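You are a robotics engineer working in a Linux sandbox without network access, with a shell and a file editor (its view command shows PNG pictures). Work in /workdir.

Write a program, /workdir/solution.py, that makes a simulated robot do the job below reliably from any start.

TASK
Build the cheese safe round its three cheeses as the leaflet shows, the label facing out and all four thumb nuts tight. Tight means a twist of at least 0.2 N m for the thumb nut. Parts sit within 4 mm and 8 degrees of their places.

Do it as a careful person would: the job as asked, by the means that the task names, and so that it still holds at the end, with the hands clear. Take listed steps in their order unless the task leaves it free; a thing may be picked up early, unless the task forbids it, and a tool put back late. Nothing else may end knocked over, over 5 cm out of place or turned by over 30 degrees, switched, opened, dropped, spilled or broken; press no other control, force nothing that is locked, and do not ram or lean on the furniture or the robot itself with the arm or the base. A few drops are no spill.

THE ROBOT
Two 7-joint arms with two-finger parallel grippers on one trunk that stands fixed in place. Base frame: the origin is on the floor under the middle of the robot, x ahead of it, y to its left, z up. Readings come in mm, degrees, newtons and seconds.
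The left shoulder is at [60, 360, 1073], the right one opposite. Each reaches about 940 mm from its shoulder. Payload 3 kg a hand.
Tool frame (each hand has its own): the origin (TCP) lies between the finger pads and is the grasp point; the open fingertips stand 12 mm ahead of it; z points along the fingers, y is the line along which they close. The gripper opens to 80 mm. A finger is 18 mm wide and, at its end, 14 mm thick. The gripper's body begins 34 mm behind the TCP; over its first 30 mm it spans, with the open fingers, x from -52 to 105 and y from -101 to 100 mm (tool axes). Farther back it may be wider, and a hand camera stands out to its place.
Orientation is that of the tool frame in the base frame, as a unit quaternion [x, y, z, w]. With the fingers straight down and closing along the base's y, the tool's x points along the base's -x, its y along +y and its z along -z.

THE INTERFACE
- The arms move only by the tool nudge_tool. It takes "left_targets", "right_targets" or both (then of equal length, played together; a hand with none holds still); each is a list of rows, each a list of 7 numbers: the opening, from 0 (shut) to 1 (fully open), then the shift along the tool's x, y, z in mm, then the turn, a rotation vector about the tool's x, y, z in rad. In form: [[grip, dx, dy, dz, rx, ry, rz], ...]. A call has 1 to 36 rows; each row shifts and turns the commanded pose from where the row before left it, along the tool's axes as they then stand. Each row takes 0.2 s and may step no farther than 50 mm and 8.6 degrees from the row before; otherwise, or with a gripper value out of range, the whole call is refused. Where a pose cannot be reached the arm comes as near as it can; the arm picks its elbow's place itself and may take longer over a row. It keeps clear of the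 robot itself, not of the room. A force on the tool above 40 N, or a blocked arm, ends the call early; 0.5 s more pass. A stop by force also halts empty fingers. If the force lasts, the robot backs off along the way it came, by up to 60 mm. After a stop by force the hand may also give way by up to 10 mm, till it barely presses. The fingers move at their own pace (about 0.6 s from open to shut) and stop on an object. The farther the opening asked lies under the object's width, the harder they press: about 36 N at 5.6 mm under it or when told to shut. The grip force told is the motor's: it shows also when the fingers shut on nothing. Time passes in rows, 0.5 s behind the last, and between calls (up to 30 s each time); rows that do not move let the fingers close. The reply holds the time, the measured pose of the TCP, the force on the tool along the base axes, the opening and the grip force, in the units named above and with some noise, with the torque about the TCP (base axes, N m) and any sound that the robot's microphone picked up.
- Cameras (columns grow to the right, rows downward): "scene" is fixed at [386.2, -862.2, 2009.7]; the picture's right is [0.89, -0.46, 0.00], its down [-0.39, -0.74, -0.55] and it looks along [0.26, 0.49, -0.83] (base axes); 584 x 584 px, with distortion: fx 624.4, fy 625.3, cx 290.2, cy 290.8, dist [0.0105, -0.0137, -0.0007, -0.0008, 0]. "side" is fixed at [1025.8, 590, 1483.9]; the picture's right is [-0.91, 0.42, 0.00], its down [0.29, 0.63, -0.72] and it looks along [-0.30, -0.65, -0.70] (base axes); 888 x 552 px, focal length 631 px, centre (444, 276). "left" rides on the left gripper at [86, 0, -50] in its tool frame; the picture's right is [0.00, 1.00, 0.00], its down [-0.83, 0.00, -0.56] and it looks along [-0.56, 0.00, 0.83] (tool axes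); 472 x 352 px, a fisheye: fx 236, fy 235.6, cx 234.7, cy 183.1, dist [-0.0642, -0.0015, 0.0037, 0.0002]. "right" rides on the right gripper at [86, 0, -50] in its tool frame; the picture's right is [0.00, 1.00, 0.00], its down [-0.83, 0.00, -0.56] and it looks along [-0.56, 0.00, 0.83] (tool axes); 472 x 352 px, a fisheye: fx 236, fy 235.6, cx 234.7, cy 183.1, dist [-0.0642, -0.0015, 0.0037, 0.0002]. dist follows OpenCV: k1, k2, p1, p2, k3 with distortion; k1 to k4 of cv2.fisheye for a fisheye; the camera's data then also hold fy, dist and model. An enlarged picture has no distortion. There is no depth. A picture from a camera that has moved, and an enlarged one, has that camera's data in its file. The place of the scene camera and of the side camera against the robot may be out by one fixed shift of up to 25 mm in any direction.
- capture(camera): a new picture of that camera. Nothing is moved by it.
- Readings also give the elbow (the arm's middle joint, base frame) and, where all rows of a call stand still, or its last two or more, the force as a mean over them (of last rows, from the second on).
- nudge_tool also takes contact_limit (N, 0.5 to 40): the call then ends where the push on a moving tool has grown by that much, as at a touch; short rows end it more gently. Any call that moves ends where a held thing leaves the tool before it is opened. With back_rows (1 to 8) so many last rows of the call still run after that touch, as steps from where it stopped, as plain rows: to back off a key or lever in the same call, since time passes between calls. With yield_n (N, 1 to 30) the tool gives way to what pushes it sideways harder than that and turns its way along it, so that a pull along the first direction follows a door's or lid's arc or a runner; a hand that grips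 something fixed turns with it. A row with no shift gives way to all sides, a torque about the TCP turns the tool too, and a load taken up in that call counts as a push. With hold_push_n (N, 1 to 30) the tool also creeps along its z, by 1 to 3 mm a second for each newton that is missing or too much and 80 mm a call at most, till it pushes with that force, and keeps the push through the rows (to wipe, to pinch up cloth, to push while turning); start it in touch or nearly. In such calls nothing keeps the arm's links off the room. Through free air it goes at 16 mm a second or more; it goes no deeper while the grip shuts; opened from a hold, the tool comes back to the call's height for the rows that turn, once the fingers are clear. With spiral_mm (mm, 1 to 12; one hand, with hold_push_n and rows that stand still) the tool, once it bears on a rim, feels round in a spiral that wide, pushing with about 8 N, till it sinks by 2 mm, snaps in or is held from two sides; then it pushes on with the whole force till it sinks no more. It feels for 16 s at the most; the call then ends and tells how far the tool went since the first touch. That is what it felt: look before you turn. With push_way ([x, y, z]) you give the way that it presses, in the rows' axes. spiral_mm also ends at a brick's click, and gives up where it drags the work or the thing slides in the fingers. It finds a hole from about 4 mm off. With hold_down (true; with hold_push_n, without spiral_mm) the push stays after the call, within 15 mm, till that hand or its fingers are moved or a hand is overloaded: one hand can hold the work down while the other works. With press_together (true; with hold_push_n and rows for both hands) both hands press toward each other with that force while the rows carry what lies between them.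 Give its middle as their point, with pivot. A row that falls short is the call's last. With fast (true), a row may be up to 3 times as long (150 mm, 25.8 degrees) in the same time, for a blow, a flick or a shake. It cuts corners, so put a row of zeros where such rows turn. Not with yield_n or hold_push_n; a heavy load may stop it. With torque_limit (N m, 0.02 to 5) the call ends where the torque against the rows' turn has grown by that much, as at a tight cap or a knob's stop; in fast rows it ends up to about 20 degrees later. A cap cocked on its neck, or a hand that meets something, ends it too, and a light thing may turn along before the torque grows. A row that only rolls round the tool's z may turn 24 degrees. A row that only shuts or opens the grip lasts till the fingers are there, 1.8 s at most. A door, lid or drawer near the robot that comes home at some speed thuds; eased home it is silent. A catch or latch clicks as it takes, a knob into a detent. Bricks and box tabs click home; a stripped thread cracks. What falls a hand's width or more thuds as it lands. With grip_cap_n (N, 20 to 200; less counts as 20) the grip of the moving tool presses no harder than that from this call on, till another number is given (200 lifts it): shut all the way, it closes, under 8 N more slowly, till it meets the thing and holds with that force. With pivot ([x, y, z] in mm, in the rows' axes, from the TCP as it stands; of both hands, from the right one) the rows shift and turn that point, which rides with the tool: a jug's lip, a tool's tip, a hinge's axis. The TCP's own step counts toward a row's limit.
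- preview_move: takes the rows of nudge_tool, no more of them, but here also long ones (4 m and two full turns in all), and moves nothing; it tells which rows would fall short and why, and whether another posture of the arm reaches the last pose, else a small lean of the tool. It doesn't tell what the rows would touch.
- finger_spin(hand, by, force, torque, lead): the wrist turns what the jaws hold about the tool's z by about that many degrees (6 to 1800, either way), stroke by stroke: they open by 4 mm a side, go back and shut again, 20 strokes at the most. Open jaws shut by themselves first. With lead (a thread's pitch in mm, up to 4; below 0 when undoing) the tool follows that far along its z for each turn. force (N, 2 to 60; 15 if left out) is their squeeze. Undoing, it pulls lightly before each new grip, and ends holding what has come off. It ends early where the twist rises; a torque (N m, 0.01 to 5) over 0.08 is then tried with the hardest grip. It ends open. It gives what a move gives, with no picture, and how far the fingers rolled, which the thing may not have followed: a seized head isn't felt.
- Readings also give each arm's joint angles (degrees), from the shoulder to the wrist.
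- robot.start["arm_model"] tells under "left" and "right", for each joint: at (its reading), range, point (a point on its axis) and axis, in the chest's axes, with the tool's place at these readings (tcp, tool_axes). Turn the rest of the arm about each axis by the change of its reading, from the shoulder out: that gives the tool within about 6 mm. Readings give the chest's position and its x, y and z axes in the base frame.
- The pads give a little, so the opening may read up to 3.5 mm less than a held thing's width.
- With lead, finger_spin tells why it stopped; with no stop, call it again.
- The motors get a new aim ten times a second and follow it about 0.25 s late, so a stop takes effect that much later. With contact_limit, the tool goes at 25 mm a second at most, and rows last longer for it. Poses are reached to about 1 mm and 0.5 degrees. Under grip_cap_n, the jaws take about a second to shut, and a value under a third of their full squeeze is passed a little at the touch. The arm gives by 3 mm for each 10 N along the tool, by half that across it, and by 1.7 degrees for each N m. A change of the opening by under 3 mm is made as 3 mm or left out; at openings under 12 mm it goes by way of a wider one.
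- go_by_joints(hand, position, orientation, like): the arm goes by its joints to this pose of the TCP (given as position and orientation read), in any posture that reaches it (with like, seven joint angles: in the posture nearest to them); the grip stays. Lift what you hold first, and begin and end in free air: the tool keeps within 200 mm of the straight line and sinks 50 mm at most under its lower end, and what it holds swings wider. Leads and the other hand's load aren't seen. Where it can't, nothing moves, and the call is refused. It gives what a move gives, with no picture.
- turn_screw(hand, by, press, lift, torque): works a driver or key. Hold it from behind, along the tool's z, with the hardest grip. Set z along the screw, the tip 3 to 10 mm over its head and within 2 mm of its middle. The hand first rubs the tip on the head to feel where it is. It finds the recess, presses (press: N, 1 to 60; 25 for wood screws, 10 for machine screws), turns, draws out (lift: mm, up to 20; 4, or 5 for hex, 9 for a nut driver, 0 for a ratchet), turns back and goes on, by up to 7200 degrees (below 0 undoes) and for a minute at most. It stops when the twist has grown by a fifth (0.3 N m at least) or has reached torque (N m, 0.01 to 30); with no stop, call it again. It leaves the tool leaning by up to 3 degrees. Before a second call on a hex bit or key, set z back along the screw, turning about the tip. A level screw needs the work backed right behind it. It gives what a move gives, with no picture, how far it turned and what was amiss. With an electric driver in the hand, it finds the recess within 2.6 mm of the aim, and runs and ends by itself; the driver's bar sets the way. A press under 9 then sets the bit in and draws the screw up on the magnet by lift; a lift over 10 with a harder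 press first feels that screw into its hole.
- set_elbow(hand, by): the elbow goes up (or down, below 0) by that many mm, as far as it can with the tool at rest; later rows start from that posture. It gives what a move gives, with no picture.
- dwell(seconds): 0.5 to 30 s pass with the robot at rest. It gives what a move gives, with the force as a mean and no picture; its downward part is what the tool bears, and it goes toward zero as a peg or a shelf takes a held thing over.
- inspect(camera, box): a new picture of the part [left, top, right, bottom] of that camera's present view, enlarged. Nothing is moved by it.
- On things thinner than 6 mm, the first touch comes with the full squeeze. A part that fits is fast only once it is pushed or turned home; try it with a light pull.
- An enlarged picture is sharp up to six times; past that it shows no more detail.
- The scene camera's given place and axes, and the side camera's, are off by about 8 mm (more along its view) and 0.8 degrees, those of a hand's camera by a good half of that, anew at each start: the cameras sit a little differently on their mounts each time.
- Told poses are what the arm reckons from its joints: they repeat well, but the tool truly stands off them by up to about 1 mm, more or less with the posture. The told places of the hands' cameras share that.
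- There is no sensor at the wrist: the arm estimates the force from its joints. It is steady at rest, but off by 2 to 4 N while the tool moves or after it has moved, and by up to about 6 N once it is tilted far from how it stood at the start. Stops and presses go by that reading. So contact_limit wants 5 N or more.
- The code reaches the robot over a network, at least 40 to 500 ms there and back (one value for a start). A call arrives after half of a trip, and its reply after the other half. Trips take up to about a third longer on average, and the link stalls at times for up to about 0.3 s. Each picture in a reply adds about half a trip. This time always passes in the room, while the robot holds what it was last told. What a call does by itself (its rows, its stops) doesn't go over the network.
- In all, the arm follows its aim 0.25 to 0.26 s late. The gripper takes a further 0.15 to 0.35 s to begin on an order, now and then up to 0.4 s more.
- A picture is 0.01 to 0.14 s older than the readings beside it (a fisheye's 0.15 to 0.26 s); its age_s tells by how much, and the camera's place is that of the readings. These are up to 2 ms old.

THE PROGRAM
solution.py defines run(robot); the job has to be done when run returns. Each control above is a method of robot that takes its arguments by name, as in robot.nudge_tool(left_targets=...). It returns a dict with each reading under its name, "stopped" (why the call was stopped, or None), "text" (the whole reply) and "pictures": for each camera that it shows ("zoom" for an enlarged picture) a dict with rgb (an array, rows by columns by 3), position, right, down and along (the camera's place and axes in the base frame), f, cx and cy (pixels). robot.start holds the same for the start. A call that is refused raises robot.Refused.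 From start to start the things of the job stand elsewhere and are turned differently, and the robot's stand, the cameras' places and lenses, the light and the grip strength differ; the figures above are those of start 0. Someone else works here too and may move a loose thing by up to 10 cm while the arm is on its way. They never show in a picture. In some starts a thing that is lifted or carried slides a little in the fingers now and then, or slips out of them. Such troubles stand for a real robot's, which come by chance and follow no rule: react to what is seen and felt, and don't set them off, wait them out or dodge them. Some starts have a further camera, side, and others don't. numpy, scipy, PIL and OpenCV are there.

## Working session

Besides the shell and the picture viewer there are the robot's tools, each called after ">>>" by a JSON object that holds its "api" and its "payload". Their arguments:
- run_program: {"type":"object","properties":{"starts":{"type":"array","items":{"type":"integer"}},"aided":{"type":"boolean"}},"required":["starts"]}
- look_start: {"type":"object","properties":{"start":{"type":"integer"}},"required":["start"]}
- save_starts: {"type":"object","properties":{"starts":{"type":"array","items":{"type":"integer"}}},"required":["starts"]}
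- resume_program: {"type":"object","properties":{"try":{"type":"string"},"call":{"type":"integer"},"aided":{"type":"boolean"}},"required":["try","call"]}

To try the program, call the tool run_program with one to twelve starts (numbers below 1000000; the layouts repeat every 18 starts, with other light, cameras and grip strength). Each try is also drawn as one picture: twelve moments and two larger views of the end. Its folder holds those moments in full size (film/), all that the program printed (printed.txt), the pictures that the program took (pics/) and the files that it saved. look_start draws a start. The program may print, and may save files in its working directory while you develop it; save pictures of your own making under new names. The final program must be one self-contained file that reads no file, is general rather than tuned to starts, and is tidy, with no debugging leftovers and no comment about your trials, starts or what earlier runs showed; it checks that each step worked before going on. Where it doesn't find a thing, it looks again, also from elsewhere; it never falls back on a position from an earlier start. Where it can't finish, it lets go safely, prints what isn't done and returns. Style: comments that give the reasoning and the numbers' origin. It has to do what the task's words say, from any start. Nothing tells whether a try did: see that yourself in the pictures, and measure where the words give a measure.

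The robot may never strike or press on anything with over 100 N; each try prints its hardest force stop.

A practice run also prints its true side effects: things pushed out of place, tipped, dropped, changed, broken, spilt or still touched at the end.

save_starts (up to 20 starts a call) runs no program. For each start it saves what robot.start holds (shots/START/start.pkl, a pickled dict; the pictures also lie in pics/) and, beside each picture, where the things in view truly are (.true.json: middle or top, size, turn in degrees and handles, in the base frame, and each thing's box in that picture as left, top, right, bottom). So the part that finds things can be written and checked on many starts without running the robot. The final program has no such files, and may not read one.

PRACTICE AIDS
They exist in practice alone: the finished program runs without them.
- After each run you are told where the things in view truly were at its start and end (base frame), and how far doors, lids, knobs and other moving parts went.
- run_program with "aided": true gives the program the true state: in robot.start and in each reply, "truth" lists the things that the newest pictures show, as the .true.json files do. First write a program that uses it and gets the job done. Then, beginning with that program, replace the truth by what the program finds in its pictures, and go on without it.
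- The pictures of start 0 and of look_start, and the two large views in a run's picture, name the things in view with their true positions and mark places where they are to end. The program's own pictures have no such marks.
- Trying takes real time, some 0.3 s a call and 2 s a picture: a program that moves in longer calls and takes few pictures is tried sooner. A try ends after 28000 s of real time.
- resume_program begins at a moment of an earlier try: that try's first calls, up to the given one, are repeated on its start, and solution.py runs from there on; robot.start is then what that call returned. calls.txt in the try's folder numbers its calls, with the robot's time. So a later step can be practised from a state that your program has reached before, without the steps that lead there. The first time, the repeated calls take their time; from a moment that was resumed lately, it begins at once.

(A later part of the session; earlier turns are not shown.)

```bash
cd /workdir; ls; ls runs | tail -30; wc -l dev/*.py
```

```text
dev
pics
runs
shots
solution.py
start0
007_start8
007_start9
008_start0
008_start13
009_start13
010_start13
011_start0
011_start1
011_start11
011_start2
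011_start3
011_start5
012_start0
012_start1
012_start11
012_start2
012_start3
012_start5
013_start0
013_start1
013_start2
013_start3
013_start4
013_start5
014_start18
014_start19
014_start20
014_start21
014_start22
014_start23
   159 dev/arms.py
   385 dev/bench.py
    16 dev/build.py
   687 dev/builder.py
    51 dev/devtools.py
    30 dev/e1.py
    42 dev/e2.py
    15 dev/e3.py
    28 dev/e4.py
    20 dev/e5.py
     9 dev/ed.py
    75 dev/fake.py
   181 dev/finder.py
    78 dev/geo.py
    56 dev/lib0.py
     9 dev/load.py
     9 dev/m1.py
    23 dev/m2.py
    33 dev/m3.py
    17 dev/m4.py
    17 dev/m5.py
    65 dev/meas.py
    13 dev/mont.py
    23 dev/rec.py
   224 dev/shapes.py
     6 dev/t1.py
    12 dev/t2.py
     6 dev/t3.py
    18 dev/t4.py
    19 dev/t5.py
    17 dev/t6.py
    12 dev/t7.py
    26 dev/v1.py
    31 dev/v2.py
    39 dev/v3.py
    25 dev/v4.py
    13 dev/v5.py
   385 dev/vision.py
    89 dev/wrapdev.py
     6 dev/x1.py
    52 dev/x2.py
    17 dev/x3.py
  3038 total
```

```bash
cd /workdir; cat dev/bench.py
```

```text
# ----------------------------------------------------------------------------
# The bench: what stands where, and moving among it
# ----------------------------------------------------------------------------

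class Failure(Exception):
    """The job cannot go on."""


def nearest_box(points, boxes, most):
    """The least distance from the points to the boxes, below 0 if one lies inside, `most` at most."""
    points = points[((points > boxes[:, 0].min(0) - most) & (points < boxes[:, 1].max(0) + most)).all(1)]
    outside = np.maximum(boxes[:, 0] - points[:, None], points[:, None] - boxes[:, 1])
    return (np.linalg.norm(np.maximum(outside, 0), axis=2) + np.minimum(outside.max(2), 0)).min(initial=most)


def clearance(tool, opening, cloud, held=None):
    """How near the hand, and what it holds, come to the cloud's points (up to 25 mm)."""
    least = nearest_box(apply(inverse(tool), cloud), hand_boxes(opening), 25.0)
    if held:
        least = nearest_box(apply(inverse(tool @ held.pose), cloud), held.shape.bulk, least)
    return least


def raised(pose, height):
    return shift(z=height) @ pose


def freedom(part):
    if part.hand:
        return GRIPPED if len(part.shape.boxes) else SUNK if part.kind == "nut" else GRIPPED_ROUND
    return STANDING if len(part.shape.boxes) else STANDING_ROUND


def attitudes(part):
    """The ways in which a part may rest, over a pose on the table: as high as it was, or on what else may bear it."""
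    kind, now = part.kind, part.place[2] - TABLE
    others = [STAND_FLOOR] if "panel" in kind else [SLATE_TOP] if "cheese" in kind else []
    return [shift(z=now)] + [shift(z=height) for height in [0, *others] if abs(height - now) > 2]


# Stances (x, y, z, yaw) of the left and right hand for a look round the table.
# They are high above everything, and far enough apart in yaw to tell a shift
# of the camera on its hand from a shift of what it sees.
LOOK_ROUND = [((590, 250, 1080, 180), (610, -260, 1080, 180)),
              ((660, -20, 1020, 180), (740, -330, 1010, 110)),
              ((720, 90, 1010, 90), (680, -480, 1010, 180)),
              ((720, 330, 1010, 110), (760, -330, 1010, 270))]


class Grip:
    """A way to hold a part: the tool's pose in the part's frame, the part's width
    there, and how far the fingertips go down beside it."""

    def __init__(self, pose, width, depth, hover=45.0, drawback=0.0, settled=None, shut=0.0):
        self.pose, self.width, self.depth, self.hover, self.drawback = pose, width, depth, hover, drawback
        self.opening, self.shut = width + 13, shut
        self.settled = pose if settled is None else settled     # once the pads have lined the part up


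class Bench(Rig):
    def __init__(self, robot):
        super().__init__(robot)
        self.parts = []
        self.in_work = None     # the part that was taken last

    def other(self, arm):
        return self.left if arm is self.right else self.right

    def all_of(self, *kinds):
        return [part for part in self.parts if part.kind in kinds]

    @property
    def base(self):
        return self.all_of("base")[0]

    def built(self):
        return [part for part in self.parts if part.seat is not None]

    def pose_of(self, part):
        return getattr(self, part.hand).pose @ part.pose if part.hand else part.pose

    def in_room(self, arm=None):
        """The parts that stand free, and the one that this arm holds."""
        return [part for part in self.parts if part.hand in (None, arm and arm.name)]

    def cloud(self, without=()):
        """Points on all that stands free; the one on the floor is there for an empty table."""
        return np.vstack([np.zeros(3)] + [apply(p.pose, p.shape.skin) for p in self.in_room() if p not in without])

    def overlaps(self, part):
        points = apply(inverse(part.pose), self.cloud([part, *self.all_of("stand")]))
        return nearest_box(points, part.shape.bulk, 1.0) < -2.5

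    # -- looking

    def best_views(self, part, views, count=3):
        """The views that show the part largest."""
        def size(view):
            seen = apply(view.seen_pose(part), part.shape.skin[::5])
            return (view.shows(seen) * view.lens["f"] ** 0.5 / np.linalg.norm(seen, axis=1) ** 2).sum()
        return sorted(views, key=size)[-count:]

    def find(self, kind, views, count=1, area=TABLE_AREA, attitude=np.eye(4)):
        """Up to `count` parts of this kind that aren't known yet; they join the known ones."""
        found = []
        for pose in candidates(views, SHAPES[kind], *area, count + 8, attitude):
            part = Part(kind, pose)
            if len(found) == count or self.overlaps(part):
                continue
            sigma = freedom(part) if tilt_of(attitude) < 1 else LYING
            reach = 14 if "panel" in kind else 6     # a panel's top says little about where it ends
            support = fit(self.best_views(part, views), {part: sigma}, self.in_room(), reach)[part]
            if support > 0.4 and not self.overlaps(part):
                found.append(part)
                self.parts.append(part)
        return found

    def look(self, arm, parts, spots=None, reach=6.0, freedoms=()):
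        """Enlarge each of the parts (or the given spots) and fit their poses.
        Returns the parts that are not there; their poses stay as they were."""
        spots = spots or [apply(self.pose_of(part), part.shape.skin) for part in parts]
        views = [view for view in (self.enlarged(arm, spot, reach + 4) for spot in spots) if view]
        before = {part: part.pose for part in parts}
        for part in parts:
            if not part.hand and tilt_of(part.pose) < 1:
                part.pose = placed(*part.place, yaw_of(part.pose))
        support = fit(views, {part: freedom(part) for part in parts} | dict(freedoms), self.in_room(arm), reach)
        missing = [part for part in parts if support[part] < 0.45]
        for part in missing:
            part.pose = before[part]
        return missing

    # -- moving

    def way(self, arm, goal, cloud):
        """Straight there if that is clear, else up, across and down, no higher than need be."""
        def clear(poses):
            return all(clearance(pose, arm.opening, cloud, arm.held) > 12 for pose in poses)

        if gap(arm.pose, goal)[0] < 15 or clear(arm.route([goal], 12, 8)):
            return [goal]
        for height in max(arm.aim[2, 3], goal[2, 3]) + np.arange(0, 330, 15):
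            up, down = arm.climb(arm.aim, height), arm.climb(goal, height)[::-1]
            if height > 1130 or clear(arm.route([up[-1], down[0]], 12, 8)[len(arm.route([up[-1]], 12, 8)) - 1:]):
                break
        return up[1:] + down

    def travel(self, arm, goal, opening=None, make_room=True):
        """Go there over whatever stands between, while the other arm gets out of the way."""
        if opening is not None:
            arm.opening = opening
        goals, other = {arm: goal}, self.other(arm)
        if make_room and not other.held and gap(other.pose, other.rest)[0] > 20:
            goals[other] = other.rest
        cloud = self.cloud()
        self.move({mover: self.way(mover, aim, cloud) for mover, aim in goals.items()}, settle=1)

    def feel(self, arm, goal, limit=7.0, step=5.0):
        """Go slowly to the goal and stop at a touch. Returns how far before the goal that came, 0 if none did.
        The stop comes 0.25 s late, which adds about 4 N for each mm of a step: short steps where a touch is likely."""
        stopped = self.play({arm: arm.rows([goal], step) + arm.still(1)}, contact_limit=limit)
        if stopped and "as much as was asked" not in stopped:
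            raise Mishap(stopped)
        return gap(arm.pose, goal)[0] if stopped else 0.0

    def ease_posture(self, arm):
        """Passing near the upright, the upper arm winds up bit by bit; unwind it before a joint meets its end."""
        if abs(arm.joints[2]) > 45 and not arm.held:
            self.travel(arm, arm.rest)
            goal = arm.within_reach(raised(arm.rest, 40))
            try:
                arm.read(self.robot.go_by_joints(
                    hand=arm.name, position=goal[:3, 3].tolist(), like=[-15, 12, 0, 113, 0, 55, -15],
                    orientation=Rotation.from_matrix(goal[:3, :3]).as_quat().tolist()))
            except self.robot.Refused:
                print(f"The {arm.name} arm keeps its posture.")

    def set_opening(self, arm, opening):
        arm.opening = opening
        self.play({arm: arm.still(1)})

    # -- taking and leaving

    def best_grip(self, arm, part, grips):
        """The grip with most room for the fingers and least turn of the wrist; None if none will do."""
        cloud, best, least = self.cloud([part]), None, np.inf
        for grip in grips:
            tool = part.pose @ grip.pose
            if arm.reaches(tool) and grip.drawback < least:
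                room = clearance(tool, grip.opening, cloud)
                cost = grip.drawback + 40 / max(room, 0.1) + abs(arm.twist(tool)) / 90
                if room > 1.5 and cost < least:
                    best, least = grip, cost
        return best

    def approach(self, arm, part, grips):
        """Look at the part from just above it, again if it isn't where it was; then
        bring the open fingers round it. Returns the grip, or None if this arm has none."""
        for _ in range(5):
            grip = self.best_grip(arm, part, grips)
            if grip is None:
                return None
            self.travel(arm, part.pose @ grip.pose @ shift(z=-grip.hover), grip.opening)
            before = part.pose
            if self.look(arm, [part]):
                self.search(part)
            elif gap(before, part.pose)[0] < 8 and self.best_grip(arm, part, [grip]):
                self.reach_round(arm, part.pose @ grip.pose, grip)
                return grip
        raise Mishap(f"the {part.kind} can't be made out from close by")

    def reach_round(self, arm, goal, grip):
        self.move({arm: [goal @ shift(z=-grip.depth - 5)]})
        if self.feel(arm, goal) > 2.5:
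            self.move({arm: [goal @ shift(z=-grip.hover)]})
            raise Mishap("the fingers met something on their way round a part")

    def close_on(self, arm, part, grip):
        """Shut the fingers and check by their opening that the part is between them."""
        self.set_opening(arm, grip.shut)
        if not arm.pinches(grip):
            width = arm.width
            self.set_opening(arm, grip.opening)
            self.move({arm: [arm.pose @ shift(z=-grip.hover)]})
            raise Mishap(f"the fingers stopped at {width:.0f} mm, not on the {part.kind}")
        # The pads line the part up across them; along them it stays where it was.
        off = to_step(inverse(arm.pose) @ part.pose @ grip.pose) * (1, 0, 1, 0, 1, 0)
        part.pose, part.hand = from_step(off) @ inverse(grip.settled), arm.name
        arm.held, arm.grip = part, grip

    def take(self, arm, part, grips):
        grip = self.approach(arm, part, grips)
        if grip:
            self.in_work, part.home = part, part.pose if part.home is None else part.home
            self.close_on(arm, part, grip)
        return grip

    def leave(self, arm):
        """From now on the held part counts as standing where it is."""
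        part, arm.held = arm.held, None
        part.pose, part.hand = arm.pose @ part.pose, None

    def let_go(self, arm):
        if arm.held:
            self.leave(arm)
        self.set_opening(arm, arm.grip.opening)
        self.move({arm: [arm.aim @ shift(z=-arm.grip.hover)]}, settle=1)

    def lift(self, arm, height):
        self.move({arm: [arm.within_reach(raised(arm.aim, height))]}, step=20)

    def tool_for(self, arm, pose, height=0.0):
        """Where the tool has to be for the held part to be this high over a pose."""
        return raised(pose, height) @ inverse(arm.held.pose)

    def put_down(self, arm, pose):
        """Stand the held part on the table."""
        part = arm.held
        self.travel(arm, self.tool_for(arm, pose, 25))
        self.check_hold(arm)
        self.move({arm: [self.tool_for(arm, pose, 5)]})
        self.feel(arm, self.tool_for(arm, pose, -0.7), step=2.0)
        self.let_go(arm)
        part.pose = part.home = pose
        if self.look(arm, [part]):
            self.search(part)

    def view_of_held(self, arm):
        return self.enlarged(arm, apply(self.pose_of(arm.held), arm.held.shape.skin), 16)

    def check_hold(self, arm, sigma=None):
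        """See how the part sits in the fingers now. Returns by how many degrees it has swung."""
        part, before = arm.held, arm.held.pose
        if fit_held(self.view_of_held(arm), part, freedom(part) if sigma is None else sigma, self.in_room(arm)) < 0.45:
            part.pose = before
            raise Mishap(f"the {part.kind} doesn't sit in the fingers as it did")
        return gap(before, part.pose)[1]

    def against_table(self, arm, tool):
        """The pose nearest to this one from which the camera sees bare table behind the held
        part's foot: wood doesn't show against wood. The lines of sight lean by 27 degrees."""
        backdrop = apply(tool, lattice((-140, -30, 0), (0, 30, 0), 20))[:, :2]
        things = cKDTree(self.cloud()[:, :2])
        for offset in sorted(lattice((-200, -200), (260, 400), 20), key=np.linalg.norm):
            pose, points = shift(*offset) @ tool, backdrop + offset
            on_table = ((points > TABLE_AREA[0]) & (points < TABLE_AREA[1])).all()
            if on_table and things.query(points)[0].min() > 18 and arm.is_at_ease(pose):
                return pose
        return tool

    def free_spot(self, arm):
        """A place on the table for the held part that both arms reach, well clear of other things."""
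        spots = lattice((590, -220, TABLE), (760, 80, TABLE), 10)
        hover = spots + UP * (arm.grip.pose[2, 3] + 45)
        spare = np.minimum(self.left.spare_reach(hover), self.right.spare_reach(hover))
        room = cKDTree(self.cloud()[:, :2]).query(spots[:, :2])[0]
        spot = spots[np.argmax(np.where(spare > 15, np.minimum(room, 65) + spare / 100, -1))]
        return min((placed(*spot, yaw) for yaw in range(0, 360, 15)),
                   key=lambda pose: abs(arm.twist(self.tool_for(arm, pose))))

    # -- things that are not where they were

    def lookout(self, arm, pose):
        """A place to look from: higher with a load, and with an empty hand wide open, so that it hides least."""
        if not arm.held:
            arm.opening = 80.0
        return arm.within_reach(raised(pose, 60 if arm.held else 0), 20)

    def views_round(self, place):
        """Three pictures of a place from high above, by the nearer arm."""
        arm = min(self.arms, key=lambda arm: np.linalg.norm(place - arm.shoulder))
        views = []
        for twist in (-100, 0, 100):
            self.travel(arm, self.lookout(arm, tool_pose(*place[:2], 1010, arm.easy_yaw(place) + twist) @ shift(50)))
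            views.append(self.picture(arm))
        return views

    def look_from(self, stances):
        cloud = self.cloud()
        self.move({arm: self.way(arm, self.lookout(arm, tool_pose(*stance)), cloud)
                   for arm, stance in zip(self.arms, stances)}, settle=2)
        return [self.picture(arm) for arm in self.arms]

    def views_of_table(self):
        return [view for stances in LOOK_ROUND for view in self.look_from(stances)]

    def search(self, part):
        """Look round the part's last place, then over the whole table."""
        place, views, known = part.place.copy(), [], self.parts
        safe = [self.base, *self.built()]
        gone = safe if part in safe else [part]     # these are no longer known to be in the way
        for more, area in ((lambda: self.views_round(place), (place[:2] - 140, place[:2] + 140)),
                           (self.views_of_table, TABLE_AREA)):
            views += more()
            self.parts = [other for other in known if other not in gone]
            found = next(filter(None, (self.find(part.kind, views, 1, area, a) for a in attitudes(part))), None)
            self.parts = known
            if found:
                part.pose = nearest_turn(found[0].pose, yaw_of(part.pose), part.shape.period)
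                return
        raise Failure(f"the {part.kind} is not to be found")

    def withdraw(self, arm):
        """Rise gently until the hand and its load are clear of everything."""
        cloud, height = self.cloud(), 0
        while height < 200 and clearance(raised(arm.aim, height), arm.opening, cloud, arm.held) < 12:
            height += 5
        for _ in range(3 if height else 0):
            goal = arm.within_reach(raised(arm.aim, height))
            height = self.feel(arm, goal, limit=12.0)
            if height < 3:
                return

    def recover(self):
        """After a mishap: get clear, and look for whatever has left the fingers."""
        self.play({arm: arm.still(2) for arm in self.arms})
        lost = []
        for arm in self.arms:
            if arm.held and not arm.pinches(arm.grip):
                lost.append(arm.held)
                self.leave(arm)
                lost[-1].pose = placed(*lost[-1].place[:2], TABLE, yaw_of(lost[-1].pose))
            if not arm.held and arm.grip and arm.opening < arm.grip.opening:
                self.set_opening(arm, arm.grip.opening)
            self.withdraw(arm)
        for part in lost:
            self.search(part)

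    def stand_down(self):
        """Put back whatever is still held, by feel, and take the hands away."""
        for arm in self.arms:
            with suppress(Mishap, self.robot.Refused):
                if arm.held:
                    self.withdraw(arm)
                    spot = arm.held.home
                    if not arm.reaches(self.tool_for(arm, spot)):
                        spot = self.free_spot(arm)
                    self.travel(arm, self.tool_for(arm, spot, 35), make_room=False)
                    self.feel(arm, self.tool_for(arm, spot, -10), step=2.0)
                    self.leave(arm)
                self.set_opening(arm, max(arm.opening, arm.width + 13 if arm.squeeze > 2 else 0))
                self.withdraw(arm)
                self.travel(arm, arm.rest, make_room=False)
```

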